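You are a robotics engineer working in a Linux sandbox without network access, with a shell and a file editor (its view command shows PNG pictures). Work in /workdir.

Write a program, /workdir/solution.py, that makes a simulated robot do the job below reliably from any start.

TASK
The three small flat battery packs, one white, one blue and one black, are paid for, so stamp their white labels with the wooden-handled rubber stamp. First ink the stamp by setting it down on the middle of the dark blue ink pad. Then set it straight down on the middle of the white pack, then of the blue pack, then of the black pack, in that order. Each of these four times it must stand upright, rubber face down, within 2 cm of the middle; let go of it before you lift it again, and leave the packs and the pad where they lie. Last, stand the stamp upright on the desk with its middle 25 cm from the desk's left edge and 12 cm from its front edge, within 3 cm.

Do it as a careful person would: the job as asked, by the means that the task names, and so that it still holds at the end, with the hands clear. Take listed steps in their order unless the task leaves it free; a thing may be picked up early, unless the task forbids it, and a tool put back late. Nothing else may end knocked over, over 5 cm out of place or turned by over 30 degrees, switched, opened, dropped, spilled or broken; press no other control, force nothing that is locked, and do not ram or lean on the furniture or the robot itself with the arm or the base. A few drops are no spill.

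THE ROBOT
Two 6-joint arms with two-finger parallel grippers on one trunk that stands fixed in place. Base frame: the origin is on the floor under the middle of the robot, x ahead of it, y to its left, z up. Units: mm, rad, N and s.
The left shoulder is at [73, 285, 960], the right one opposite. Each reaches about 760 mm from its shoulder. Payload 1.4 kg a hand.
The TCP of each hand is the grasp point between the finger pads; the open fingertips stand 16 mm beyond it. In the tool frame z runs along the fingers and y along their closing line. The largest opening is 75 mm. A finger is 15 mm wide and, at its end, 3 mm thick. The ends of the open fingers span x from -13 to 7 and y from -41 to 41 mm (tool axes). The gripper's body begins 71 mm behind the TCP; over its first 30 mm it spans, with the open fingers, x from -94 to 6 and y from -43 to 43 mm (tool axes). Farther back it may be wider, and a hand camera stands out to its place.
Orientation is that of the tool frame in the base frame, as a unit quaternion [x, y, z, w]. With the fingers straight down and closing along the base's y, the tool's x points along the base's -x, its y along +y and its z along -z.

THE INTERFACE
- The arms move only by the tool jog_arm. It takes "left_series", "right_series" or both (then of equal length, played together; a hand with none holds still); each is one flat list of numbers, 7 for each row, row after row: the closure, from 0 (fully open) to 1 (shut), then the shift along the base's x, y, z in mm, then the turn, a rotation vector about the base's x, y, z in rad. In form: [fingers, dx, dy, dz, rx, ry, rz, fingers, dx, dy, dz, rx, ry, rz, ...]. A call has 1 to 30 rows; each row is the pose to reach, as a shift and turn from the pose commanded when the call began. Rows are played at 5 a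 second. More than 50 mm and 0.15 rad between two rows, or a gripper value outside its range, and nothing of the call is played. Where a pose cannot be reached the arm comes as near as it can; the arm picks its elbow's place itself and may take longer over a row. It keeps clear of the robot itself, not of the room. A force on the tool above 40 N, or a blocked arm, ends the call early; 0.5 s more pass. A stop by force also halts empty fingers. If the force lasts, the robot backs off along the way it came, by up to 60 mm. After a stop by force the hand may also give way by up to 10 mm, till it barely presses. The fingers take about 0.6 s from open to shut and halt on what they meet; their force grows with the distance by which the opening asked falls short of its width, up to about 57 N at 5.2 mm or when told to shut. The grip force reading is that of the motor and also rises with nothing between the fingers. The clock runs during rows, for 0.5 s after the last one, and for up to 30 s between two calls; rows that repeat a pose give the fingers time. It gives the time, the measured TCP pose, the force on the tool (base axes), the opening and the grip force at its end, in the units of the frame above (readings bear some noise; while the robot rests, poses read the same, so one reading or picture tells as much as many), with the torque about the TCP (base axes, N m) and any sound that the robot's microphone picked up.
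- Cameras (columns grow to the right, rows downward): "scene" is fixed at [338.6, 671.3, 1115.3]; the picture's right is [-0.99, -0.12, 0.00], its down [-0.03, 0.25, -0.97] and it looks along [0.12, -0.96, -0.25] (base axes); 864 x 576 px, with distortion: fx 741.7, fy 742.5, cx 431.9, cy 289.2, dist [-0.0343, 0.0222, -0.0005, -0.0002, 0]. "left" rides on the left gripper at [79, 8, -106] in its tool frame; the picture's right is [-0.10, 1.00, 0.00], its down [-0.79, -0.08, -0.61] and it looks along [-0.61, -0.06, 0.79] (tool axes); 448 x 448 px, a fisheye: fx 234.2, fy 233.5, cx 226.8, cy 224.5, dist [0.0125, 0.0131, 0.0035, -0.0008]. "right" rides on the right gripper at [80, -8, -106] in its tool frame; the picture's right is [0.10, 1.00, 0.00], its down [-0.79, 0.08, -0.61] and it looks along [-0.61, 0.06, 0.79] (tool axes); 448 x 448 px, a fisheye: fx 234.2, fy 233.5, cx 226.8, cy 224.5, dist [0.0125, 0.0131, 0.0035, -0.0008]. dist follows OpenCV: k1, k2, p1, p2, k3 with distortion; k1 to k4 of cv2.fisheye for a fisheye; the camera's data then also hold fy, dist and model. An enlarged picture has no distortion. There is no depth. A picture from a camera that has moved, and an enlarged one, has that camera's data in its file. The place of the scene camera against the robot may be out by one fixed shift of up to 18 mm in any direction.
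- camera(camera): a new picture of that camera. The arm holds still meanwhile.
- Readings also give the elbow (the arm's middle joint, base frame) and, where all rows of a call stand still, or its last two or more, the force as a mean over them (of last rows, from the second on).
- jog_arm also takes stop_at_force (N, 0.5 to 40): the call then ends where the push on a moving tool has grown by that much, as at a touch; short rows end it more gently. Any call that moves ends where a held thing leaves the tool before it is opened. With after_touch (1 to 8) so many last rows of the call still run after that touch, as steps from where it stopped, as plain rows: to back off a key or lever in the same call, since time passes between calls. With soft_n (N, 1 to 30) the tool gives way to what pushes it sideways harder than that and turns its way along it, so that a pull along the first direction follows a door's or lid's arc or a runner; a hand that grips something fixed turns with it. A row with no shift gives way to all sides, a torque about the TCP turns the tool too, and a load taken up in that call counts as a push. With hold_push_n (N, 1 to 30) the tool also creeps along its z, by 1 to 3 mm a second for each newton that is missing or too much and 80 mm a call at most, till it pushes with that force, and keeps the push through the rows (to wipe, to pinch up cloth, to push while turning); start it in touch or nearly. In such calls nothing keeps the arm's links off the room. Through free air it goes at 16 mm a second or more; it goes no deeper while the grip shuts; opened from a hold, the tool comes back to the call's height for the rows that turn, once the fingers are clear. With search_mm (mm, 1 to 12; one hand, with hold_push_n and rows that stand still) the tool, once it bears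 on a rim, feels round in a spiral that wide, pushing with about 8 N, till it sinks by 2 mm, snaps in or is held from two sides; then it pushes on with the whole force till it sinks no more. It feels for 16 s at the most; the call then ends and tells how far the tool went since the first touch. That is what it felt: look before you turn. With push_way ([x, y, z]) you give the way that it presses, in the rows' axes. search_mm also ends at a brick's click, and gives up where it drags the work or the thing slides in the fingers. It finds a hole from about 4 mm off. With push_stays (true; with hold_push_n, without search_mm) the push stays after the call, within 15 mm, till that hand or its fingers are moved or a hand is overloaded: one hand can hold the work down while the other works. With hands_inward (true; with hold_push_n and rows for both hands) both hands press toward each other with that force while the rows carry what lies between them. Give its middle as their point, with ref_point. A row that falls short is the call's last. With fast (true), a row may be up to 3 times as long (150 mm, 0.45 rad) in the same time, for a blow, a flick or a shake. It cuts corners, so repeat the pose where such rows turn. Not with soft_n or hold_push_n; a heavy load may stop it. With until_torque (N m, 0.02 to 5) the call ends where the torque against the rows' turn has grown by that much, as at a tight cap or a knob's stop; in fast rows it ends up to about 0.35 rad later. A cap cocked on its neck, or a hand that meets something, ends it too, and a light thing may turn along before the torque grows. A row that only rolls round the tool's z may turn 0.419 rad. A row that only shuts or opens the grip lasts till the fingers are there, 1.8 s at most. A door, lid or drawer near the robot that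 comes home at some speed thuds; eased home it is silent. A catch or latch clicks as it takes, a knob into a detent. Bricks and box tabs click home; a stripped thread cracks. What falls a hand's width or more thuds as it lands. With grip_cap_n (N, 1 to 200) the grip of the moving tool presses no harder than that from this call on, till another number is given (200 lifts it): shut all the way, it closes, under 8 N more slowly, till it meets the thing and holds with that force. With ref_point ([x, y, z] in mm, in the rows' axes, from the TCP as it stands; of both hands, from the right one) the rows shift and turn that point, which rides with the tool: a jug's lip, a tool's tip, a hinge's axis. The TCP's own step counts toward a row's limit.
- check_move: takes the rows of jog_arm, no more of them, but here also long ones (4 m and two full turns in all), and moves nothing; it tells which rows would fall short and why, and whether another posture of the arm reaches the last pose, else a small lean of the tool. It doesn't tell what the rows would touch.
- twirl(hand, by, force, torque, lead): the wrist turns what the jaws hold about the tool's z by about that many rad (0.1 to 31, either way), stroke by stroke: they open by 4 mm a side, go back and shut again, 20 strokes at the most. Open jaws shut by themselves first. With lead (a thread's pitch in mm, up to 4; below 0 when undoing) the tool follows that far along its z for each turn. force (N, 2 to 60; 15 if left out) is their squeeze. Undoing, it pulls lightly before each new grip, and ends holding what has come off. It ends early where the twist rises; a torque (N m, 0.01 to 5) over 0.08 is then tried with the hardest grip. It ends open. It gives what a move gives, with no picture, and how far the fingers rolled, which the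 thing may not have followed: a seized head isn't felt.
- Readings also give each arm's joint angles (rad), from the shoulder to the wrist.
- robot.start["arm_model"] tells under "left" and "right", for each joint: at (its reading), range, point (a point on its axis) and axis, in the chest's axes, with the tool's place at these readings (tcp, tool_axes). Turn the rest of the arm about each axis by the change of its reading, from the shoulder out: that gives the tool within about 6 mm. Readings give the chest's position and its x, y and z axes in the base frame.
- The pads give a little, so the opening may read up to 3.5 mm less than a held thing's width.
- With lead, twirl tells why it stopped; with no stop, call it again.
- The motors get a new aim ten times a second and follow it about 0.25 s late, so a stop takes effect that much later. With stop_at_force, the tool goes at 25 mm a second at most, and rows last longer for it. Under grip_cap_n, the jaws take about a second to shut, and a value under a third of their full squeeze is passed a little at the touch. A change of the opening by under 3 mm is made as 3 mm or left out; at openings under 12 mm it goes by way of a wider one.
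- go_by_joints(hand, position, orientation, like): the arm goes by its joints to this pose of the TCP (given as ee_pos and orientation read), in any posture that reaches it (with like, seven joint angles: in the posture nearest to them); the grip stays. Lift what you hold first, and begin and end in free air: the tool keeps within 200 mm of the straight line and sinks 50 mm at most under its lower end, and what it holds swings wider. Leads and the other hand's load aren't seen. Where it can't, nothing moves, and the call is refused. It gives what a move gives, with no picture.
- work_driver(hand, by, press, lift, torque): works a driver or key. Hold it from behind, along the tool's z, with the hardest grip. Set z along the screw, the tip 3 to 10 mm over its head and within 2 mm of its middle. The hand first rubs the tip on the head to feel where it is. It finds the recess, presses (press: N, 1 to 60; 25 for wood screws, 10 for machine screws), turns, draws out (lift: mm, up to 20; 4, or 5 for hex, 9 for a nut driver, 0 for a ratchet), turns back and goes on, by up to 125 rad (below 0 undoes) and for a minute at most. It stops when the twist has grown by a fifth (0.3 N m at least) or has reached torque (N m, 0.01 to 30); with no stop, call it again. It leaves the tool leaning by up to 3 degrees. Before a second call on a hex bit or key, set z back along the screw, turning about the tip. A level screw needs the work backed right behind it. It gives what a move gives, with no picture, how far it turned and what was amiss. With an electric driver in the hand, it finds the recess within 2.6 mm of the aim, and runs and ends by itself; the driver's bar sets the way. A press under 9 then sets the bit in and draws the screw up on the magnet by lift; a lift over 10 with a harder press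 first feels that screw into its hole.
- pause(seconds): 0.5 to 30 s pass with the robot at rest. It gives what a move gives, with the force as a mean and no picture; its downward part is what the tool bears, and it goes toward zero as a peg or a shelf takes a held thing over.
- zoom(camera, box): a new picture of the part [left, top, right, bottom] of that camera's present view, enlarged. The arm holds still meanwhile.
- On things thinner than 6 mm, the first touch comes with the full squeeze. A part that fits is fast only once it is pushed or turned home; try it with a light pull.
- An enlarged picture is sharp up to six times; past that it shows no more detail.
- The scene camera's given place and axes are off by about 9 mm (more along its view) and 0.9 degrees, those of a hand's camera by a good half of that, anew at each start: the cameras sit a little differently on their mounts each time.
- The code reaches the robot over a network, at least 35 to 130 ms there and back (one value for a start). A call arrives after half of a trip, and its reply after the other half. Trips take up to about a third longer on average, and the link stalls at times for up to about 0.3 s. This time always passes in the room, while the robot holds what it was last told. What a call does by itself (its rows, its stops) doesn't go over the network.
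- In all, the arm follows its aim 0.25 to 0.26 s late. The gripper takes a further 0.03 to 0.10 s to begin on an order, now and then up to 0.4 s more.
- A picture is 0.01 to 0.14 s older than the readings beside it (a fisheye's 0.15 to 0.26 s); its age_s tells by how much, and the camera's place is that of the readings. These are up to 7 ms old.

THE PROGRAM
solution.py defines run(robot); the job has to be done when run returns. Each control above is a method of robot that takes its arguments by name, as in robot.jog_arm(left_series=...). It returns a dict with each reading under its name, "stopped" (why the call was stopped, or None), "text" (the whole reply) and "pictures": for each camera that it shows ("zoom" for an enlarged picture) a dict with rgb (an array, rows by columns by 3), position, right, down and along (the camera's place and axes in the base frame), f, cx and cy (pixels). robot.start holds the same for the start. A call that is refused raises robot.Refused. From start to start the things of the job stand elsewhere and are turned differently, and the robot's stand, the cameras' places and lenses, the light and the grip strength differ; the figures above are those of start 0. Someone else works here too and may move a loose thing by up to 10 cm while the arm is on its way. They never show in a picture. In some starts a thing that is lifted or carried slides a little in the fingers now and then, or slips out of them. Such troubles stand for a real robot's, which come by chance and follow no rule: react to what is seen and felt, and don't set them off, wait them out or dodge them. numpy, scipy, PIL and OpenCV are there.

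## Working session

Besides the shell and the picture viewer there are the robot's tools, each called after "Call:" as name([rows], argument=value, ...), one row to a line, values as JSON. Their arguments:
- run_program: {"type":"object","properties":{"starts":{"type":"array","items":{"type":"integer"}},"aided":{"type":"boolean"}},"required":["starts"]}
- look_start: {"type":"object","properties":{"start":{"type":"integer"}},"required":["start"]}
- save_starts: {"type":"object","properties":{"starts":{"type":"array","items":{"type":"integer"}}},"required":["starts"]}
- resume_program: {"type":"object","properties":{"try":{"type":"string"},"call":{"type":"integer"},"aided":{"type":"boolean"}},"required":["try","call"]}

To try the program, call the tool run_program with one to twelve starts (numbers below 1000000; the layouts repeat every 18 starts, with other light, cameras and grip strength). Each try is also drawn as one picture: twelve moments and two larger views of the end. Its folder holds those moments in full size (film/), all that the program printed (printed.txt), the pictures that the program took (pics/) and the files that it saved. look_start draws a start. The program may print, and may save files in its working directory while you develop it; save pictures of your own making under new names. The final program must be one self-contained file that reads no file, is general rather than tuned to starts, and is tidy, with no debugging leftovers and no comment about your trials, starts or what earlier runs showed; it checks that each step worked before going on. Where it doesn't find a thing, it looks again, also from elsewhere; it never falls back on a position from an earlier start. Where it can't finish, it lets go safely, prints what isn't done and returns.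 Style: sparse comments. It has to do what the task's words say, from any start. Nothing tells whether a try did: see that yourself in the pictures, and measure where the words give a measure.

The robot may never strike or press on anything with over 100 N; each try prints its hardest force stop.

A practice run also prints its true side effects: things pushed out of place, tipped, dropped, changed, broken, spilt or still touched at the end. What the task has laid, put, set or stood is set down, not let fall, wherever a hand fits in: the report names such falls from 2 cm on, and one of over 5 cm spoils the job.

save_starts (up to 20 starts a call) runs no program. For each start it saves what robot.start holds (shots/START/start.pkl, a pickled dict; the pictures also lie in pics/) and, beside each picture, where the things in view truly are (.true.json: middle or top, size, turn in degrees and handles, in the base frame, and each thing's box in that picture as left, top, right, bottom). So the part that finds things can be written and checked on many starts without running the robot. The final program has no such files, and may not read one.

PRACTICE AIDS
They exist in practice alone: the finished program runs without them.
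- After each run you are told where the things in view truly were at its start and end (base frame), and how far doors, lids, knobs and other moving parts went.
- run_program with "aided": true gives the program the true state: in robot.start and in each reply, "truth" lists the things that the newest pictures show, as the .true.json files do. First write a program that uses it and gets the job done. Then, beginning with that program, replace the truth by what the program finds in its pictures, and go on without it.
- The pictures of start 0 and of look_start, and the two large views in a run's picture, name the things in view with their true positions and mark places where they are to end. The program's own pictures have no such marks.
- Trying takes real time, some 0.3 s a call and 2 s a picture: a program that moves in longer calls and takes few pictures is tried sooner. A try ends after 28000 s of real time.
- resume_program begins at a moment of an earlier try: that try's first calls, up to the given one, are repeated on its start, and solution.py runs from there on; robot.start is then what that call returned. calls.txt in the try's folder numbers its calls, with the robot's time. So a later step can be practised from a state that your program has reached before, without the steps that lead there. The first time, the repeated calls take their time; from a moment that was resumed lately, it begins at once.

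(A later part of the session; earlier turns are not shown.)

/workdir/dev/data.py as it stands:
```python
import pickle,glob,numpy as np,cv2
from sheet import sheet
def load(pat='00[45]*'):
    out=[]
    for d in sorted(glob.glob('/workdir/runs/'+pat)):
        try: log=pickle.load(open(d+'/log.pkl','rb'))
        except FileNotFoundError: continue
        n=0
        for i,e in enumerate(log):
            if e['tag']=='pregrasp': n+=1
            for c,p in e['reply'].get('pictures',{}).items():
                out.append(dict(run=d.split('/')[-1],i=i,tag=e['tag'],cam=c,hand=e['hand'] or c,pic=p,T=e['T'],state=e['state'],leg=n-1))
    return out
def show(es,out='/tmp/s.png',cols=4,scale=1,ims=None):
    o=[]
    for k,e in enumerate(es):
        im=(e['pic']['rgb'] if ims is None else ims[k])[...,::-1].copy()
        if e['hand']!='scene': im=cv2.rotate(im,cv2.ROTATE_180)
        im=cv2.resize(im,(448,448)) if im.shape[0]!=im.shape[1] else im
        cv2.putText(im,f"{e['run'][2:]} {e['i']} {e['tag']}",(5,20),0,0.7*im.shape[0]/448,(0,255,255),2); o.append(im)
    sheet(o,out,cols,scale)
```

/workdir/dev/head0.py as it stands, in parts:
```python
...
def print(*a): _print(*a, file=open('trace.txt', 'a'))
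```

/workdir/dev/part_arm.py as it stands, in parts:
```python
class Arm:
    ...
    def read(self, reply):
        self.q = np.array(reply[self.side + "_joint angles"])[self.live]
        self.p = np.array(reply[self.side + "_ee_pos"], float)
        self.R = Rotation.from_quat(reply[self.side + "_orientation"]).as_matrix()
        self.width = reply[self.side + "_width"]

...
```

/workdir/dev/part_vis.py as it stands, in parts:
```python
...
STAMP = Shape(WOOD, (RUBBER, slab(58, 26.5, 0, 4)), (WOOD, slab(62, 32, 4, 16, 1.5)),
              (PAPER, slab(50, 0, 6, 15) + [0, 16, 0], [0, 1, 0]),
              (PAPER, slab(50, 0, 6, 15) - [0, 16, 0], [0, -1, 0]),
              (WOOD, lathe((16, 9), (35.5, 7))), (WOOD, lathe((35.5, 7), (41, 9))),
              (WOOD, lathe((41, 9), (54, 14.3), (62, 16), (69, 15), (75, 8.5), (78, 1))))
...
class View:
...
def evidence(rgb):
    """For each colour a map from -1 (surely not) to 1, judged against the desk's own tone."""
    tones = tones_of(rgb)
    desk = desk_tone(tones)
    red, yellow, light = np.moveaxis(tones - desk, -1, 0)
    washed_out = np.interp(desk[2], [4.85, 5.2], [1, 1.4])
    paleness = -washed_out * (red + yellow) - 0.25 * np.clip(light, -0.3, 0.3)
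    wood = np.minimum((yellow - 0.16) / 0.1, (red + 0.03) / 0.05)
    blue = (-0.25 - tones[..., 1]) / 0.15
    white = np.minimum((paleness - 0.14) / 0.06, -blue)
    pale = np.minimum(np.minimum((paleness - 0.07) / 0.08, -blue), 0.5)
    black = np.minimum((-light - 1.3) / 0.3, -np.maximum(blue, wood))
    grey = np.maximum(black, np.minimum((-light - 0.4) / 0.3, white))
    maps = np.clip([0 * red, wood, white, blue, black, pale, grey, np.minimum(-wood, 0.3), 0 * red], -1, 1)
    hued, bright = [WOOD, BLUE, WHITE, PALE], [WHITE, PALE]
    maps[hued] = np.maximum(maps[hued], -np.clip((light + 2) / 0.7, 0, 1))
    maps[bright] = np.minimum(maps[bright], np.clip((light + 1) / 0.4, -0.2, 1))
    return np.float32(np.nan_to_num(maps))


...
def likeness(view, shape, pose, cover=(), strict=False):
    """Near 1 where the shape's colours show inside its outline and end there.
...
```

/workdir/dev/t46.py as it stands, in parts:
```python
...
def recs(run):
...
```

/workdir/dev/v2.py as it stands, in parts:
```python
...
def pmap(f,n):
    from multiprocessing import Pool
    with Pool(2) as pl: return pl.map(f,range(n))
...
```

```bash
cd /workdir/dev; cat v2.py; echo ------; cat t46.py; echo ------; cat t40.py; echo -----; cat t43.py; echo ----; cat t44.py; echo ----; cat tail4.py; ls ../runs
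```

```text
exec(open('/workdir/dev/part_head.py').read()+open('/workdir/dev/part_vis.py').read())
from data import *
cv2.setNumThreads(1)
NAMES={'stamp':'rubber stamp','ink pad':'open ink pad','white pack':'white cell pack','blue pack':'blue cell pack','black pack':'black cell pack'}
TARGETS=['ink pad','white pack','blue pack','black pack']
def truth(e,n):
    t=e['T'][NAMES[n]]; c=np.array(t['centre']); 
    z=c[2]-39 if n=='stamp' else 760.
    return np.r_[c[:2],z], turn([0,0,np.radians(t['yaw'])])
def corner_of(e):
    d=e['T']['repair desk']['centre']; return np.array([d[0]-390,d[1]+800,760.])
def tool(e):
    h=e['hand']; return np.array(e['state'][h+'_ee_pos']),Rotation.from_quat(e['state'][h+'_orientation']).as_matrix()
PAL=np.array([[0,0,0],[255,160,0],[255,255,255],[0,80,255],[255,0,255],[0,0,0],[0,0,0],[0,0,0],[0,0,0]],np.uint8)
def overlay(patch,items,size=448):
    im=np.uint8(np.clip(np.nan_to_num(patch.rgb),0,255)); ev=np.uint8(np.clip(np.tensordot(np.maximum(patch.maps,0),PAL[:len(patch.maps)].astype(float),(0,0)),0,255))
    im=cv2.resize(im,(size,size),interpolation=cv2.INTER_CUBIC); ev=cv2.resize(ev,(size,size),interpolation=cv2.INTER_NEAREST)
    for sh,pose in items:
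        d=cv2.resize(patch.draw(sh,pose),(size,size),interpolation=cv2.INTER_NEAREST_EXACT); edge=(cv2.dilate(d,np.ones((2,2)))!=cv2.erode(d,np.ones((2,2))))
        im[edge]=(0,255,0); ev[edge]=(255,0,0)
    return im,ev
def pmap(f,n):
    from multiprocessing import Pool
    with Pool(2) as pl: return pl.map(f,range(n))
import json
def picfile(run,k):
    f=glob.glob(f'/workdir/runs/{run}/pics/{k:03d}_*.png')[0]; c=json.load(open(f[:-3]+'json')); c['rgb']=cv2.imread(f)[...,::-1].copy(); return c
------
from v2 import *
from t30 import tl
import sys
def recs(run):
    log=pickle.load(open(glob.glob(f'/workdir/runs/{run}')[0]+'/log.pkl','rb')); mounts={}; out=[]; n=0; z=None
    for i,e in enumerate(log):
        if e['tag']!='note' and i: n+=1
        if 'zoom' in e['reply'].get('pictures',{}): z=e
        elif e['reply'].get('pictures') and i: full=e
        if e['tag']=='note':
            x=e['note']
            if x[0]=='mount': mounts[x[1]]=x[2]
            if x[0]=='recognise':
                tp=tl(z['state'],z['hand']); sh=-tp[1]@mounts.get(z['hand'],np.zeros(3))
                out.append(dict(n=n,name=x[1],p=x[2],pose=x[3],grade=x[4],signs=x[5:],pic=z['reply']['pictures']['zoom'],full=full['reply']['pictures'][full['hand']],shift=sh,tp=tp,T=e['T'],hand=z['hand'],tag=z['tag'],state=z['state']))
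    return out
def sheet_of(cs,size=260,out='/tmp/s.png'):
    ims=[]
    for c in cs:
        sh=SHAPES[c['name']]; v=View(c['pic'],c['shift']); P=Patch(v,sh.middle(c['pose']),sh.radius+8,2.5); a,b=overlay(P,[(sh,c['pose'])],size)
        cv2.putText(a,f"{c['n']} {c['name'][:5]} {c['grade']:.2f}",(5,20),0,0.6,(255,255,0),2); ims.append(np.vstack([cv2.resize(c['full']['rgb'],(size,size)),cv2.resize(c['pic']['rgb'],(size,size)),a,b]))
        print(c['n'],c['name'],np.round(c['signs'],2),'desk',np.round(desk_tone(tones_of(P.rgb)),2),np.round(desk_tone(tones_of(View(c['full']).rgb)),2))
    cv2.imwrite(out,np.hstack(ims)[...,::-1])
if __name__=='__main__':
    a=recs('017_start401'); b=recs('017_start404')
    for c in b:
        if 55<c['n']<106 and c['name']=='white pack': print(c['n'],np.round(c['p']),np.round(c['pose'][0]),round(c['grade'],2),np.round(c['signs'],2).tolist())
    sheet_of([c for c in a if c['n'] in(197,203)]+[c for c in b if c['n']==54]+[c for c in b if c['n'] in (95,98) and c['name']=='white pack'])
------
from t27 import *
import t30,v2
NOTES=[]
v2.note=lambda *a: NOTES.append(a)
H=[c for c in t30.C if c['tag']=='align_zoom']
def one(k):
    NOTES.clear()
    if k<len(C):
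        c=C[k]; tp=tool(c); v=View(c['pic'],-tp[1]@c['mount']); cover=[(finger_pair(75),tp)] if c['name']!='stamp' else ()
        r=recognise(v,c['name'],c['p'],None,cover)
    else:
        c=H[k-len(C)]; v,cover=t30.setup(c); r=recognise(v,c['name'],*c['guess'],cover)
    return r,list(NOTES)
if __name__=='__main__':
    pickle.dump(pmap(one,len(C)+len(H)),open('/tmp/o40.pkl','wb'))
-----
from t40 import *
O=pickle.load(open('/tmp/o40.pkl','rb'))
def one(k):
    c=C[k]; tp=tool(c); v=View(c['pic'],-tp[1]@c['mount']); cover=[(finger_pair(75),tp)] if c['name']!='stamp' else (); out=[]
    for n in O[k][1]:
        g=likeness(v,SHAPES[n[1]],n[3],cover,True)-n[5]; out.append((*n[:4],g,n[5],*likeness.signs))
    return O[k][0],out
N=pmap(one,len(C)); pickle.dump(N+O[len(C):],open('/tmp/o43.pkl','wb'))
for n in PACKS:
    x=[max(o[1],key=lambda n:n[4])[-1] for c,o in zip(C,N) if c['who']==n and c['hand']=='right']; print(n,'red',np.round(np.percentile(x,[0,10,50]),2))
----
from t40 import *
O=pickle.load(open('/tmp/o43.pkl','rb'))
from collections import defaultdict
G=defaultdict(list)
for c,((name,pose),notes) in zip(C+H,O):
    sv='who' in c; top=max(notes,key=lambda n:n[4]); cam=np.array(c['pic']['position'])
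    if sv:
        ds={n:norm((truth(c,n)[0]-top[3][0])[:2]) for n in SHAPES if SHAPES[n].cue==SHAPES[c['name']].cue}; who=min(ds,key=ds.get); who=who if ds[who]<65 else '-'
    else:
        who='-' if c['run'].endswith('1010') and c['name']!='ink pad' or c['l']<.3 else c['name']
        if c['run'].endswith('1008') and c['name']=='white pack' and c['i']<128: who='?'
    G[sv,c['name'] if who=='-' else '',who,c['hand'] if sv and who!='-' else ''].append(top[4])
    if who!='?' and ((who=='-' and top[4]>0.15) or (who!='-' and (top[1]!=who and top[4]>0.1 or top[4]<0.4 and c['hand']=='right'))): print(c['run'][4:],c['i'],c['hand'],who,'->',top[1],np.round(top[4:],2),round(norm(top[3][0]-cam)))
for k in sorted(G): print(k,len(G[k]),np.round(np.percentile(G[k],[0,10,50,90,100]),2))
----

def lying_truth(T):
    t = T['rubber stamp']; c = np.array(t['centre']); a = unit(np.array(t['handles'][0]) - c)
    x = unit(np.cross(UP, a)); return c - 39 * a, np.column_stack([x, np.cross(a, x), a])
def plain_run(robot):
    robot.start.update(AM); arm = Arm(robot, 'right'); arm.calibrate()
    p, axes = lying_truth(robot.T); a = axes[:, 2]; knob = p + 61 * a
    for cap in (1, 3):
        psi = np.arctan2(-a[1], -a[0]); R = Rotation.from_euler("ZYZ", [psi, np.pi - 0.5, 0]).as_matrix()
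        for back in (80, 35, 0, 0):
            arm.settle(knob + 9 * UP - R @ [-2, 0, 0] - back * R[:, 2], R)
            v = arm.look(); p, axes = fit(v, STAMP, (p, axes), (ROUGH, *FINE)); knob = p + 61 * axes[:, 2]
            note('lying', back, likeness(v, STAMP, (p, axes)), knob, (knob - arm.p) @ arm.R)
        arm.closure = 1.0; arm.play([arm.command] * 8, grip_cap_n=cap); note('closed', arm.width, robot.state['right_grasp_force'])
        p0 = arm.p
        for h in (20, 40, 60, 80):
            arm.move((p0 + h * UP, R), step=8); robot.pause(seconds=1); arm.look(); note('lift', h, arm.width, robot.state['right_grasp_force'])
        break
002_start0
003_start15
004_start1
004_start15
004_start16
005_start0
005_start10
005_start11
005_start12
005_start2
005_start3
005_start4
005_start5
005_start6
005_start7
005_start8
005_start9
006_start13
007_start13
007_start14
007_start17
008_start13
008_start14
009_start13
009_start14
010_start200
010_start201
010_start202
010_start203
010_start204
010_start205
010_start206
010_start207
011_start300
011_start301
012_start300
012_start301
013_start1000
013_start1001
013_start1002
013_start1003
013_start1004
013_start1005
013_start1006
013_start1007
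013_start1008
013_start1009
013_start1010
013_start1011
014_start1009
014_start1010
014_start2000
014_start2001
014_start2002
014_start2003
014_start2004
014_start2005
014_start2006
014_start2007
014_start2008
014_start2009
015_start2010
015_start2011
015_start2012
015_start2013
015_start2014
015_start2015
015_start2016
015_start2017
015_start2018
015_start2019
015_start2020
015_start2021
016_start1006
016_start1008
016_start1009
016_start1010
017_start400
017_start401
017_start402
017_start403
017_start404
017_start405
018_start400
```

```bash
cd /workdir/dev; python t46.py; sed -n 1,200p ../runs/017_start401/trace.txt | tail -60 | cut -c1-200
```

```text
59 [ 593. -111.  741.] [ 551. -154.  754.] 0.21 [0.0, 0.54, 0.64, 0.38, 1.92]
60 [ 763. -147.  760.] [ 638. -112.  804.] -1.34 [0.89, 0.57, 0.67, 2.1, 0.0]
61 [543. -61. 760.] [549. -57. 755.] 0.19 [0.0, 0.46, 0.95, 0.97, 0.25]
62 [705.  11. 760.] [684.  14. 766.] -0.32 [0.0, 0.55, 0.84, -0.1, 0.0]
63 [ 531. -131.  760.] [534. -97. 787.] -0.09 [0.33, 0.42, 0.58, 0.29, 0.45]
64 [ 665. -169.  760.] [ 684. -179.  760.] -0.1 [0.0, 0.0, 0.0, -0.1, 0.0]
65 [ 721. -221.  760.] [ 722. -210.  760.] -0.1 [0.0, 0.0, 0.0, -0.1, 0.0]
66 [ 577. -239.  760.] [ 564. -153.  778.] -0.33 [0.03, 0.57, 0.67, 0.09, 0.0]
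67 [ 639. -281.  760.] [ 546. -114.  786.] -0.42 [0.31, 0.29, 0.2, 0.18, 0.0]
70 [ 593. -111.  741.] [587. -91. 742.] -0.39 [0.0, 0.39, -0.29, -0.06]
71 [531. -41. 760.] [515. -41. 774.] -0.16 [0.0, 0.31, -0.01, -0.1, 0.0]
72 [655.   5. 760.] [699.  50. 753.] -0.22 [0.0, 0.54, 0.88, -0.1, 0.0]
73 [457. -27. 760.] [448. -24. 777.] -0.21 [0.0, 0.4, 0.46, 0.05, 0.0]
74 [ 763. -239.  760.] [ 641. -113.  789.] -0.91 [0.4, 0.69, 0.87, 1.93, 0.0]
75 [ 745. -125.  760.] [622. -95. 791.] -0.97 [0.48, 0.67, 0.9, 1.86, 0.0]
76 [ 713. -195.  760.] [572. -65. 801.] -1.19 [0.78, 0.71, 0.82, 2.39, 0.02]
77 [ 515. -111.  760.] [451. -23. 795.] -0.84 [0.59, 0.35, 0.32, 1.3, 0.0]
78 [ 591. -281.  760.] [467. -88. 775.] -0.56 [0.0, 0.81, 0.86, 0.15, 0.0]
79 [ 615. -143.  760.] [ 621. -135.  760.] -0.1 [0.0, 0.0, 0.0, -0.1, 0.0]
82 [ 593. -111.  741.] [567. -90. 769.] -0.04 [0.0, 0.21, 0.09, 0.12]
83 [547. -33. 760.] [528.   1. 799.] -0.92 [0.72, 0.37, 0.41, 0.96, 0.0]
84 [677.   9. 760.] [697.  45. 760.] -0.21 [0.0, 0.61, 0.95, 1.89, 0.0]
85 [ 529. -133.  760.] [552. -56. 773.] -0.28 [0.0, 0.5, 0.52, 0.18, 0.0]
86 [665. -79. 760.] [699. -80. 760.] -0.1 [0.0, 0.0, 0.0, -0.1, 0.0]
87 [ 763. -281.  760.] [ 799. -277.  757.] -0.97 [0.0, -0.23, -0.85, 0.2, 0.0]
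88 [ 713. -281.  760.] [ 614. -160.  777.] -0.31 [0.01, 0.16, 0.18, 1.56, 0.0]
89 [ 617. -151.  760.] [555. -73. 778.] -0.11 [0.03, 0.28, 0.14, 0.12, 0.0]
90 [ 587. -207.  760.] [556. -69. 777.] -0.36 [0.0, 0.52, 0.58, 0.1, 0.0]
91 [ 667. -167.  760.] [568. -94. 769.] -0.13 [0.0, 0.16, 0.04, 0.18, 0.0]
92 [ 643. -199.  760.] [560. -79. 774.] -0.15 [0.0, 0.18, 0.08, 0.19, 0.0]
95 [ 593. -111.  741.] [585. -73. 737.] 0.43 [0.0, 0.5, 0.93, 0.92]
98 [585. -73. 737.] [562. -65. 745.] 0.26 [0.0, 0.37, 0.94, 1.11]
99 [549. -41. 760.] [519. -62. 791.] -0.62 [0.46, 0.34, 0.54, 0.14, 0.0]
100 [691.  55. 760.] [688.  35. 761.] -0.2 [0.0, 0.48, 0.88, 0.33, 0.0]
101 [691.  -7. 760.] [707.  30. 757.] -0.24 [0.0, 0.6, 0.93, 2.88, 0.0]
102 [ 529. -123.  760.] [528. -73. 791.] -0.68 [0.46, 0.43, 0.55, 0.49, 0.0]
103 [ 643. -141.  760.] [ 683. -143.  760.] -0.1 [0.0, 0.0, 0.0, -0.1, 0.0]
104 [ 635. -243.  760.] [ 546. -121.  769.] 0.07 [0.0, 0.22, 0.24, 0.41, 0.15]
105 [ 697. -173.  760.] [ 704. -165.  760.] -0.1 [0.0, 0.0, 0.0, -0.1, 0.0]
197 stamp [0.   0.61 0.61] desk [0.19 0.18 4.38] [0.18 0.17 4.54]
203 stamp [0.   0.23 0.23] desk [0.18 0.16 4.45] [0.19 0.18 4.45]
54 stamp [0.   0.53 0.53] desk [0.09 0.18 4.61] [0.09 0.16 4.84]
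95 white pack [0.   0.5  0.93 0.92] desk [0.11 0.19 4.64] [0.09 0.17 4.65]
98 white pack [0.   0.37 0.94 1.11] desk [0.1  0.19 4.44] [0.09 0.17 4.64]
[92 92.0] recognise blue pack [ 552.2 -103.3  760. ] [558.5 -88.6 751.8] 0.94 0.00 0.94 0.97 1.65 1.85   || [ 531. -305.  837.] z797.0 t1
[92 92.0] recognise black pack [ 552.2 -103.3  760. ] [587.8 -45.5 732.4] -0.61 0.02 -0.40 0.96 1.58 0.00   || [ 531. -305.  837.] z797.0 t1
[93 92.0] recognise white pack [726.2 -65.3 760. ] [ 692.3 -116.   775.5] -0.14 0.00 0.57 0.92 1.01 0.00   || [ 531. -305.  837.] z797.0 t1
[93 92.0] recognise blue pack [726.2 -65.3 760. ] [751.1 -46.4 747.7] -0.44 0.00 -0.18 0.74 0.36 0.00   || [ 531. -305.  837.] z797.0 t1
[93 92.0] recognise black pack [726.2 -65.3 760. ] [755.2 -64.  755.3] -0.31 0.00 0.28 1.00 0.66 0.00   || [ 531. -305.  837.] z797.0 t1
[94 92.0] recognise white pack [650.2 -29.3 760. ] [632.8 -24.9 773.4] -0.10 0.00 0.67 0.95 0.66 0.00   || [ 531. -306.  837.] z797.0 t1
[94 92.0] recognise blue pack [650.2 -29.3 760. ] [669.2   6.8 754.5] -0.39 0.00 -0.16 0.96 0.01 0.00   || [ 531. -306.  837.] z797.0 t1
[94 92.0] recognise black pack [650.2 -29.3 760. ] [667.   19.2 754.7] -0.41 0.00 -0.14 1.00 0.01 0.00   || [ 531. -306.  837.] z797.0 t1
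[95 92.0] recognise white pack [ 668.2 -369.3  760. ] [ 645.6 -359.5  809.1] -1.29 1.07 0.22 0.46 1.58 9.65   || [ 531. -306.  837.] z797.0 t1
[95 92.0] recognise blue pack [ 668.2 -369.3  760. ] [ 661.3 -332.2  738.3] -0.11 0.00 0.00 0.00 -0.10 0.00   || [ 531. -306.  837.] z797.0 t1
[95 92.0] recognise black pack [ 668.2 -369.3  760. ] [ 509.8 -336.9  826.7] -1.84 1.66 0.61 -0.02 2.19 0.00   || [ 531. -306.  837.] z797.0 t1
[96 92.0] recognise white pack [ 726.2 -267.3  760. ] [ 646.2 -323.4  780. ] -0.21 0.10 0.51 0.62 0.53 0.00   || [ 531. -306.  837.] z797.0 t1
[96 92.0] recognise blue pack [ 726.2 -267.3  760. ] [ 709.8 -301.1  757.2] -0.44 0.00 -0.00 0.00 -0.10 0.00   || [ 531. -306.  837.] z797.0 t1
[96 92.0] recognise black pack [ 726.2 -267.3  760. ] [ 622.2 -263.7  791.3] -0.99 0.48 0.53 -0.22 0.45 0.00   || [ 531. -306.  837.] z797.0 t1
[97 92.0] recognise white pack [ 670.2 -249.3  760. ] [ 669.8 -263.3  763. ] -0.35 0.00 -0.10 -0.14 0.27 0.00   || [ 531. -306.  837.] z797.0 t1
[97 92.0] recognise blue pack [ 670.2 -249.3  760. ] [ 660.2 -290.7  755. ] -0.10 0.00 0.00 0.00 -0.10 0.00   || [ 531. -306.  837.] z797.0 t1
[97 92.0] recognise black pack [ 670.2 -249.3  760. ] [ 629.7 -258.6  787.9] -0.80 0.36 0.44 -0.21 0.40 0.00   || [ 531. -306.  837.] z797.0 t1
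[98 92.0] recognise white pack [ 714.2 -223.3  760. ] [ 697.  -254.6  749.2] -0.27 0.00 -0.06 -0.07 0.11 0.00   || [ 532. -306.  837.] z797.0 t1
[98 92.0] recognise blue pack [ 714.2 -223.3  760. ] [ 694.6 -270.6  736. ] -0.11 0.00 0.00 0.00 -0.10 0.00   || [ 532. -306.  837.] z797.0 t1
[98 92.0] recognise black pack [ 714.2 -223.3  760. ] [ 624.8 -265.2  793.1] -1.15 0.54 0.47 -0.30 0.86 0.00   || [ 532. -306.  837.] z797.0 t1
[98 92.0] SETBACK lost sight of the white pack   || [ 532. -306.  837.] z797.0 t1
[100 101.7] low [-0.1  1.1  6.3]   || [ 527. -306.  808.] z769.0 t1
[101 103.1] touch [0.7 0.9 0.9]   || [ 528. -306.  802.] z763.0 t1
[103 106.4] pressed [-0.4  0.2 -1.5]   || [ 527. -306.  800.] z760.0 t2
[109 116.0] mount left [-4.8 -1.3 -0.1]   || [ 528. -307.  799.] z760.0 t0
[111 116.0] recognise white pack [514.3 -63.5 760. ] [537.1 -87.8 728.4] -0.04 0.15 0.15 0.30 0.91 2.33   || [ 528. -307.  799.] z760.0 t0
[111 116.0] recognise blue pack [514.3 -63.5 760. ] [535.7 -85.8 730.4] 0.61 0.09 0.74 0.93 1.30 2.27   || [ 528. -307.  799.] z760.0 t0
[111 116.0] recognise black pack [514.3 -63.5 760. ] [528.  -76.7 740.9] 0.06 0.00 0.09 0.80 1.20 2.15   || [ 528. -307.  799.] z760.0 t0
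[112 116.0] recognise white pack [ 572.3 -125.5  760. ] [ 591.2 -151.8  757.9] -0.23 0.00 -0.02 -0.17 2.49 0.12   || [ 528. -307.  799.] z760.0 t0
[112 116.0] recognise blue pack [ 572.3 -125.5  760. ] [ 615.4 -173.3  717.9] -0.82 0.50 -0.24 0.46 1.41 0.00   || [ 528. -307.  799.] z760.0 t0
[112 116.0] recognise black pack [ 572.3 -125.5  760. ] [ 609.9 -165.2  729.5] -0.26 0.12 -0.04 0.28 1.52 0.00   || [ 528. -307.  799.] z760.0 t0
[113 116.0] recognise white pack [420.3 -63.5 760. ] [437.3 -87.8 727.8] 0.18 0.17 0.40 0.64 0.97 3.15   || [ 528. -307.  799.] z760.0 t0
[113 116.0] recognise blue pack [420.3 -63.5 760. ] [428.5 -64.3 756.3] 0.07 0.00 0.10 0.76 1.21 2.60   || [ 528. -307.  799.] z760.0 t0
[113 116.0] recognise black pack [420.3 -63.5 760. ] [432.7 -78.7 738. ] 0.69 0.00 0.73 0.78 1.33 2.95   || [ 528. -307.  799.] z760.0 t0
[114 116.0] recognise white pack [ 612.3 -533.5  760. ] [ 648.1 -609.9  730.1] -0.17 0.10 0.17 0.52 0.39 0.00   || [ 528. -307.  799.] z760.0 t0
[114 116.0] recognise blue pack [ 612.3 -533.5  760. ] [ 627.1 -582.   740.1] -0.47 0.00 -0.42 0.69 0.51 26.98   || [ 528. -307.  799.] z760.0 t0
[114 116.0] recognise black pack [ 612.3 -533.5  760. ] [ 637.8 -581.3  741.9] 0.13 0.00 0.22 0.75 0.86 0.33   || [ 528. -307.  799.] z760.0 t0
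[115 116.0] recognise white pack [746.3 332.5 760. ] [731.1 313.2 767.3] -0.25 0.00 0.49 0.93 1.31 0.00   || [ 528. -307.  799.] z760.0 t0
[115 116.0] recognise blue pack [746.3 332.5 760. ] [746.4 335.8 754.3] -0.25 0.00 0.07 0.63 0.97 0.00   || [ 528. -307.  799.] z760.0 t0
[115 116.0] recognise black pack [746.3 332.5 760. ] [684.2 303.1 798.7] -0.94 0.72 0.77 0.92 1.74 0.00   || [ 528. -307.  799.] z760.0 t0
[116 116.0] recognise white pack [742.3 296.5 760. ] [728.8 312.2 768.9] -0.24 0.00 0.48 0.93 1.45 0.00   || [ 528. -307.  799.] z760.0 t0
[116 116.0] recognise blue pack [742.3 296.5 760. ] [776.1 304.2 730.6] -0.33 0.08 0.06 0.60 0.66 0.00   || [ 528. -307.  799.] z760.0 t0
[116 116.0] recognise black pack [742.3 296.5 760. ] [682.5 292.5 799.1] -0.97 0.74 0.84 0.91 1.82 0.00   || [ 528. -307.  799.] z760.0 t0
[117 116.0] recognise white pack [638.3 454.5 760. ] [572.2 409.  824.1] -2.10 1.57 0.84 0.96 0.31 0.00   || [ 528. -307.  799.] z760.0 t0
[117 116.0] recognise blue pack [638.3 454.5 760. ] [630.5 477.3 761.6] -0.54 0.00 0.07 0.98 0.33 0.00   || [ 528. -307.  799.] z760.0 t0
[117 116.0] recognise black pack [638.3 454.5 760. ] [644.1 453.5 779.5] -0.81 0.08 0.24 1.00 0.24 0.00   || [ 528. -307.  799.] z760.0 t0
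[118 116.0] recognise white pack [ 818.3 -311.5  760. ] [ 761.9 -288.   754.8] 0.01 0.00 0.34 0.71 1.10 0.72   || [ 528. -307.  799.] z760.0 t0
[118 116.0] recognise blue pack [ 818.3 -311.5  760. ] [ 833.  -343.9  739.2] -0.31 0.00 0.09 0.22 0.84 32.17   || [ 528. -307.  799.] z760.0 t0
[118 116.0] recognise black pack [ 818.3 -311.5  760. ] [ 761.3 -268.4  759.9] 0.31 0.00 0.78 0.59 0.76 0.80   || [ 528. -307.  799.] z760.0 t0
[119 116.0] recognise white pack [ 752.3 -269.5  760. ] [ 738.1 -265.5  768.8] -0.06 0.00 0.28 0.58 0.93 0.35   || [ 528. -307.  799.] z760.0 t0
[119 116.0] recognise blue pack [ 752.3 -269.5  760. ] [ 733.3 -236.   775. ] -0.19 0.00 0.11 0.26 1.85 0.25   || [ 528. -307.  799.] z760.0 t0
[119 116.0] recognise black pack [ 752.3 -269.5  760. ] [ 713.1 -215.8  792.6] -0.46 0.52 0.63 0.37 1.06 1.12   || [ 528. -307.  799.] z760.0 t0
[120 116.0] recognise white pack [636.3  48.5 760. ] [592.8 104.8 811.3] -1.71 1.14 0.87 1.00 0.12 0.00   || [ 528. -307.  799.] z760.0 t0
[120 116.0] recognise blue pack [636.3  48.5 760. ] [633.1  72.7 776. ] -0.43 0.00 0.08 1.00 0.09 0.00   || [ 528. -307.  799.] z760.0 t0
[120 116.0] recognise black pack [636.3  48.5 760. ] [650.8  91.  758.9] -0.53 0.00 0.11 1.00 0.10 0.00   || [ 528. -307.  799.] z760.0 t0
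[124 128.2] recognise white pack [446.3 -93.5 760. ] [459.7 -73.5 728.9] 0.26 0.14 0.41 0.65 1.57 3.02   || [ 528. -307.  799.] z760.0 t0
[124 128.2] recognise blue pack [446.3 -93.5 760. ] [450.1 -88.  749.6] 0.20 0.00 0.21 0.97 1.67 4.83   || [ 528. -307.  799.] z760.0 t0
[124 128.2] recognise black pack [446.3 -93.5 760. ] [450.1 -88.  749.5] 0.86 0.00 0.86 0.97 1.68 4.85   || [ 528. -307.  799.] z760.0 t0
[125 128.2] recognise white pack [742.3 292.5 760. ] [735.9 304.2 761.3] -0.28 0.00 0.43 0.98 1.42 0.00   || [ 528. -307.  799.] z760.0 t0
[125 128.2] recognise blue pack [742.3 292.5 760. ] [741.7 311.  754. ] -0.34 0.00 -0.08 0.79 1.40 0.00   || [ 528. -307.  799.] z760.0 t0
```

View /tmp/s.png

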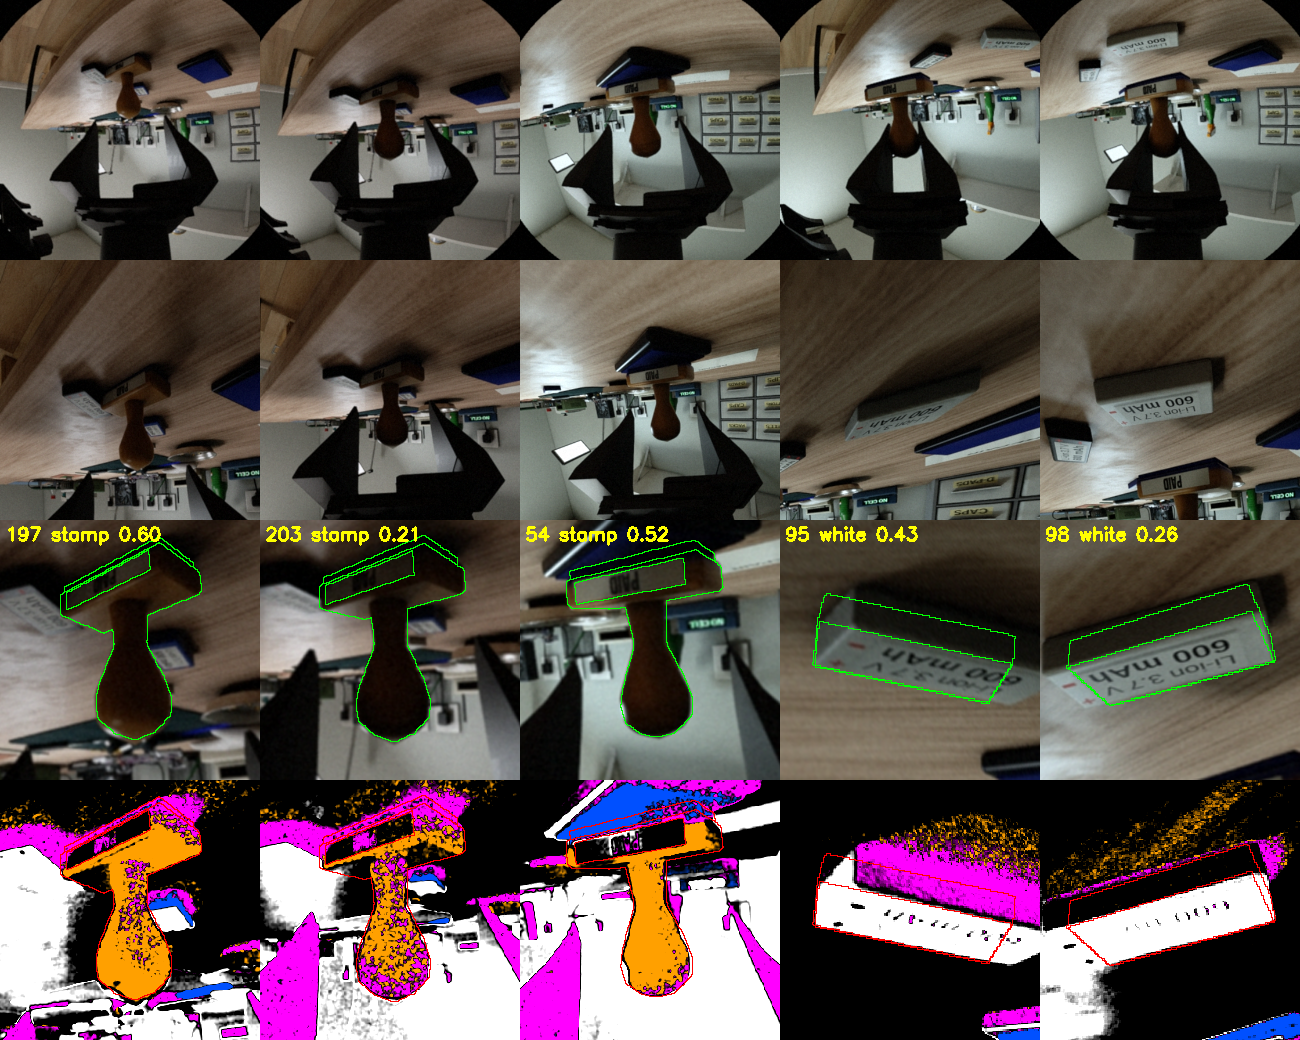

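```bash
cd /workdir/runs; grep -h " way " 01[4-7]*/trace.txt | sed 's/.*\] \(-\?[0-9.]*\) \([0-9.]*\) .*||.*/\1/' | head -0; python - <<'E'
import pickle,glob,numpy as np
dz=[];first=[];take=[]
for f in sorted(glob.glob('/workdir/runs/01[4-7]*/log.pkl')):
    log=pickle.load(open(f,'rb'))
    for e in log:
        if e['tag']=='note' and e['note'][0]=='way':
            n=e['note']
            if len(n)>2: dz.append(n[2]); first.append(np.linalg.norm(n[1][:2]))
print(len(dz),np.round(np.percentile(dz,[0,1,10,50,90,99,100]),1),np.round(np.percentile(first,[0,10,50,90,99,100]),1))
E
cat /workdir/dev/t30.py; cat /workdir/dev/t27.py
```

```text
50 [-22.3 -18.7  -5.8  -1.2   0.5   3.8   5. ] [1.000e-01 1.700e+00 1.010e+01 8.620e+01 1.127e+02 1.204e+02]
from v2 import *
def tl(state,h): return np.array(state[h+'_ee_pos']),Rotation.from_quat(state[h+'_orientation']).as_matrix()
def confs(pat):
    out=[]
    for d in sorted(glob.glob('/workdir/runs/'+pat)):
        try: log=pickle.load(open(d+'/log.pkl','rb'))
        except Exception: continue
        mounts={}; grip=None; full=None
        for i,e in enumerate(log[:600]):
            if e['tag']=='align': full=e
            if e['tag']=='note' and e['note'][0]=='mount': mounts[e['note'][1]]=e['note'][2]
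            if e['tag']=='note' and e['note'][0]=='confirm':
                z=log[i-1]; 
                if 'zoom' not in z['reply'].get('pictures',{}): continue
                _,name,guess,pose,l,terms=e['note'][:6]; tp=tl(z['state'],z['hand'])
                if name=='stamp' and z['tag']=='take_zoom': grip=(pose[0]-tp[0])@tp[1],tp[1].T@pose[1]
                out.append(dict(run=d.split('/')[-1],i=i,tag=z['tag'],name=name,guess=guess,pose=pose,l=l,hand=z['hand'],state=z['state'],pic=z['reply']['pictures']['zoom'],mount=mounts.get(z['hand'],np.zeros(3)),grip=grip,tp=tp,full=full and full['reply']['pictures'][full['hand']]))
    return out
C=[c for c in confs('01[23]_*') if c['name']!='stamp']
def setup(c):
    tp=c['tp']; sh=-tp[1]@c['mount']; cover=[(finger_pair(c['state'][c['hand']+'_width']),tp)]
    if c['tag']=='align_zoom':
        s=fit(View(c['full'],sh),STAMP,(tp[0]+tp[1]@c['grip'][0],tp[1]@c['grip'][1]),(ROUGH,*FINE)); cover.append((STAMP,s))
    return View(c['pic'],sh),cover
def one(k):
    c=C[k]; v,cover=setup(c); out={}
    for n in ([c['name']] if c['name']=='ink pad' else TARGETS[1:]):
        pose,l=fit(v,SHAPES[n],c['guess'],(ROUGH,*FINE),cover); out[n]=pose,l,fit.patch.signs
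    return out
if __name__=='__main__':
    O=pmap(one,len(C)); pickle.dump(O,open('/tmp/o30.pkl','wb'))
from v2 import *
def cands():
    out=[]
    for d in sorted(glob.glob('/workdir/runs/01[45]_*')):
        log=pickle.load(open(d+'/log.pkl','rb')); T=log[-1]['T']; vi=0
        for i,e in enumerate(log):
            if e['tag']=='plain_run': full=e; vi+=1
            if e['tag']=='note' and e['note'][0]=='cand':
                z=log[i-1]; _,name,p,mount=e['note']; c=dict(run=d.split('/')[-1],vi=vi,name=name,p=p,T=T,state=z['state'],hand=z['hand'],pic=z['reply']['pictures']['zoom'],full=full['reply']['pictures'][z['hand']],mount=mount,i=i,tag=name)
                ds={n:norm((truth(c,n)[0]-p)[:2]) for n in SHAPES if SHAPES[n].cue==SHAPES[name].cue}; n=min(ds,key=ds.get); c['who']=n if ds[n]<55 else '-'
                out.append(c)
    return out
C=cands()
def feats(P,shape,pose):
    image=P.draw(shape,pose); f={}
    mean=lambda x,m: float(x[m&P.seen].sum()/max((m&P.seen).sum(),m.sum()/2,1))
    f['body']=mean(P.maps[shape.colours[0]],image==shape.colours[0]) if shape is not STAMP else 0
    f['cue']=mean(P.maps[shape.cue],image==shape.cue)
    f['all']=mean(np.take_along_axis(P.maps,image[None],0)[0],(image>0)&(image<PAPER))
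    halo=(cv2.dilate(image,disk(7*P.scale))>0)&(cv2.dilate(image,disk(2*P.scale))==0)
    f['halo']=mean(np.maximum(P.maps[[WOOD,WHITE,BLUE,BLACK,GREY]].max(0),0),halo)
    f['hseen']=float(P.seen[halo].mean()) if halo.any() else 0
    lab=(cv2.erode(np.uint8(image==shape.cue),disk(1.5*P.scale))>0)&P.seen; g=np.nan_to_num(P.rgb.mean(2))
    top=cv2.morphologyEx(g,cv2.MORPH_CLOSE,disk(1.5*P.scale))
    f['text']=float((1-g/np.maximum(top,1))[lab].mean()) if lab.any() else 0
    f['seen']=float(P.seen[image>0].mean()) if image.any() else 0
    return f
MODELS={'white':pack(PALE),'blue':pack(BLUE),'black':pack(BLACK),'grey':pack(GREY)}
W=[c for c in C if c['name']=='white pack']
def one(k):
    c=W[k]; tp=tool(c); v=View(c['pic'],-tp[1]@c['mount']); cover=[(finger_pair(75),tp)]; out={}
    for m,sh in MODELS.items():
        g,_=orient(v,sh,c['p'],cover); pose,l=fit(v,sh,g,FINE[:1],cover); out[m]=dict(feats(fit.patch,sh,pose),z=pose[0][2]-760,dist=norm(pose[0]-v.at),d=norm((pose[0]-c['p'])[:2]))
    return out
if __name__=='__main__':
    print(len(C),len(W))
    for n in SHAPES:
        for vi in (1,2):
            r=[]
            for run in sorted({c['run'] for c in C}):
                L=[c['who'] for c in C if c['run']==run and c['vi']==vi and SHAPES[c['name']].cue==SHAPES[n].cue]; r.append(str(L.index(n)) if n in L else '-')
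            print(n,vi,''.join(r))
    pickle.dump(pmap(one,len(W)),open('/tmp/o27.pkl','wb'))
```

```bash
cd /workdir/dev; ls ../shots | head -30; python - <<'E'
import glob,json,numpy as np,cv2
im=np.full((3*330,6*330,3),255,np.uint8)
for s in range(18):
    T={}
    for f in glob.glob(f'/workdir/shots/{s}/pics/*.true.json'):
        d=json.load(open(f)); d=d if isinstance(d,list) else d.get('things',d)
        for t in d: T[t['name']]=t
    d=T['repair desk']['centre']; c=np.array([d[0]-390,d[1]+800])
    o=np.array([s%6*330,s//6*330]); P=lambda p:tuple(int(v) for v in o+[165-p[1]*0.3,320-(p[0]-100)*0.3])
    cv2.line(im,P(c),P(c-[0,1000]),(0,0,0)); cv2.rectangle(im,P(c+[55,-50]),P(c+[185,-850]),(200,200,200))
    for n,t in T.items():
        if 'size' not in t or n=='repair desk' or 'centre' not in t or abs(t['centre'][1])>540 or t['centre'][0]>1100: continue
        a=np.radians(t.get('yaw',0) or 0); R=np.array([[np.cos(a),-np.sin(a)],[np.sin(a),np.cos(a)]]); sz=np.array(t['size'][:2])/2
        pts=np.array([P(np.array(t['centre'][:2])+R@(sz*k)) for k in ([1,1],[1,-1],[-1,-1],[-1,1])])
        col=(0,0,255) if 'stamp' in n else (255,0,0) if 'pack' in n else (0,160,0) if 'ink' in n else (90,90,90)
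        cv2.polylines(im,[pts],True,col)
    cv2.circle(im,P(c+[120,-250]),4,(255,0,255),-1); cv2.putText(im,str(s),tuple(o+[5,20]),0,0.6,(0,0,0))
    for b in (300,-300): cv2.circle(im,P([60,b]),int(620*.3),(230,230,200))
cv2.imwrite('/tmp/l.png',im); print(list(T))
E
```

```text
0
1
10
11
12
13
14
15
16
17
2
3
4
5
6
7
8
9
['rubber stamp', 'open ink pad', 'white cell pack', 'blue cell pack', 'black cell pack', 'repair desk']
```

View /tmp/l.png

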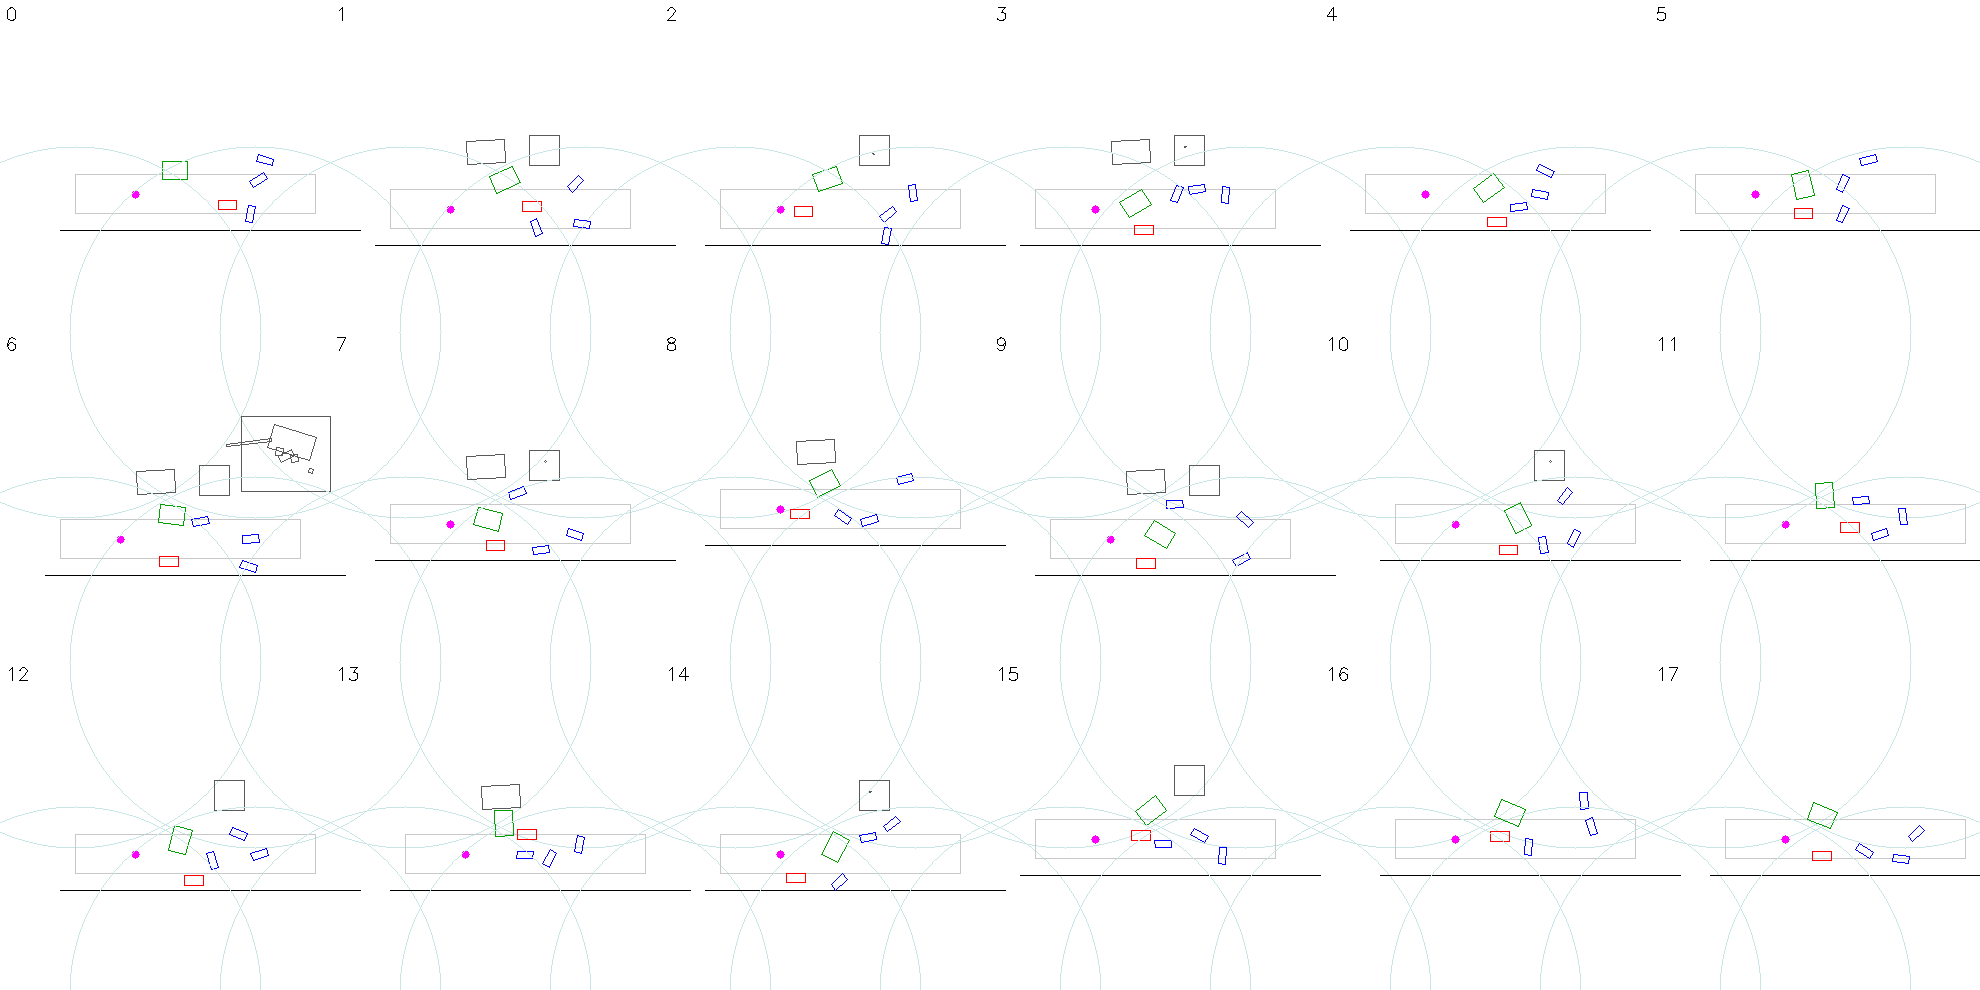

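```bash
cd /workdir/dev; cp part_vis.py part_vis_b.py; cp part_job.py part_job_b.py; python - <<'E'
s=open('part_vis.py').read()
s=s.replace("""    wood = np.minimum((yellow - 0.16) / 0.1, (red + 0.03) / 0.05)
""","""    shade = np.clip((-light - 1) / 0.7, 0, 1)
    wood = np.minimum((yellow - 0.16 + 0.6 * shade * np.clip(red - 0.1, 0, 0.4)) / 0.1, (red + 0.03) / 0.05)
""")
open('part_vis.py','w').write(s)
E
cat > t47.py <<'E'
from t46 import *
import v2
v2.note=lambda *a: None
A=[]
for d in sorted(glob.glob('/workdir/runs/01[67]_*')):
    r=d.split('/')[-1]
    for c in recs(r):
        if c['name']=='stamp': c['run']=r; A.append(c)
def one(k):
    c=A[k]; v=View(c['pic'],c['shift']); return likeness(v,STAMP,c['pose'],(),False)
if __name__=='__main__':
    O=pmap(one,len(A)); o=np.array(O); g=np.array([c['grade'] for c in A])
    for c,x in zip(A,O):
        t=c['T'].get('rubber stamp'); tl_=t['tilt'] if t else None; dd=round(norm((np.array(t['centre'])-c['pose'][0])[:2])) if t else None
        if (0.1<x<0.6 or 0.1<c['grade']<0.6): print(c['run'],c['n'],c['tag'],round(c['grade'],2),round(x,2),tl_,dd)
    print(len(A),np.percentile(o[g>.6],[0,10,50]),np.percentile(g[g>.6],[0,10,50]))
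E
python t47.py
```

```text
016_start1009 43 stamp_on_zoom 0.53 0.87 None None
016_start1009 52 take_zoom 0.6 0.86 None None
016_start1010 8 survey_zoom -2.74 0.42 None None
017_start400 36 survey_zoom 0.35 0.41 89 18
017_start400 39 take_zoom 0.56 0.58 89 36
017_start400 42 survey_zoom 0.32 0.39 89 17
017_start400 47 survey_zoom 0.13 0.22 89 5
017_start400 51 survey_zoom 0.39 0.45 89 38
017_start400 58 survey_zoom 0.31 0.38 89 17
017_start400 62 survey_zoom 0.16 0.24 89 7
017_start400 66 survey_zoom 0.39 0.45 89 38
017_start400 73 survey_zoom 0.32 0.39 89 17
017_start400 77 survey_zoom 0.11 0.2 89 7
017_start400 81 survey_zoom 0.39 0.45 89 35
017_start400 84 take_zoom 0.6 0.6 89 38
017_start400 88 survey_zoom 0.35 0.41 89 19
017_start400 91 take_zoom 0.55 0.56 89 36
017_start401 203 take_zoom 0.21 0.45 0 12
017_start401 204 take_zoom 0.23 0.51 0 11
017_start401 205 take_zoom 0.29 0.54 0 13
017_start401 221 take_zoom 0.1 0.39 0 11
017_start401 222 take_zoom 0.23 0.52 0 11
017_start401 223 take_zoom 0.11 0.44 0 10
017_start401 236 take_zoom 0.26 0.5 0 12
017_start401 237 take_zoom 0.3 0.56 0 11
017_start401 250 take_zoom 0.22 0.47 0 10
017_start401 251 take_zoom 0.4 0.73 0 10
017_start401 265 take_zoom 0.22 0.49 0 12
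017_start401 266 take_zoom 0.17 0.5 0 12
017_start401 267 take_zoom 0.33 0.5 0 122
017_start401 280 take_zoom 0.22 0.48 0 12
017_start401 281 take_zoom 0.28 0.56 0 11
017_start404 29 take_zoom 0.53 0.59 0 8
017_start404 54 take_zoom 0.52 0.56 0 8
017_start405 70 stamp_on_zoom 0.49 0.89 0 21
017_start405 79 take_zoom 0.5 0.81 0 20
017_start405 124 stamp_on_zoom 0.59 0.89 0 19
017_start405 135 take_zoom 0.48 0.78 0 17
249 [0.60714198 0.77636693 0.86780376] [0.60112598 0.69264722 0.84476819]
```

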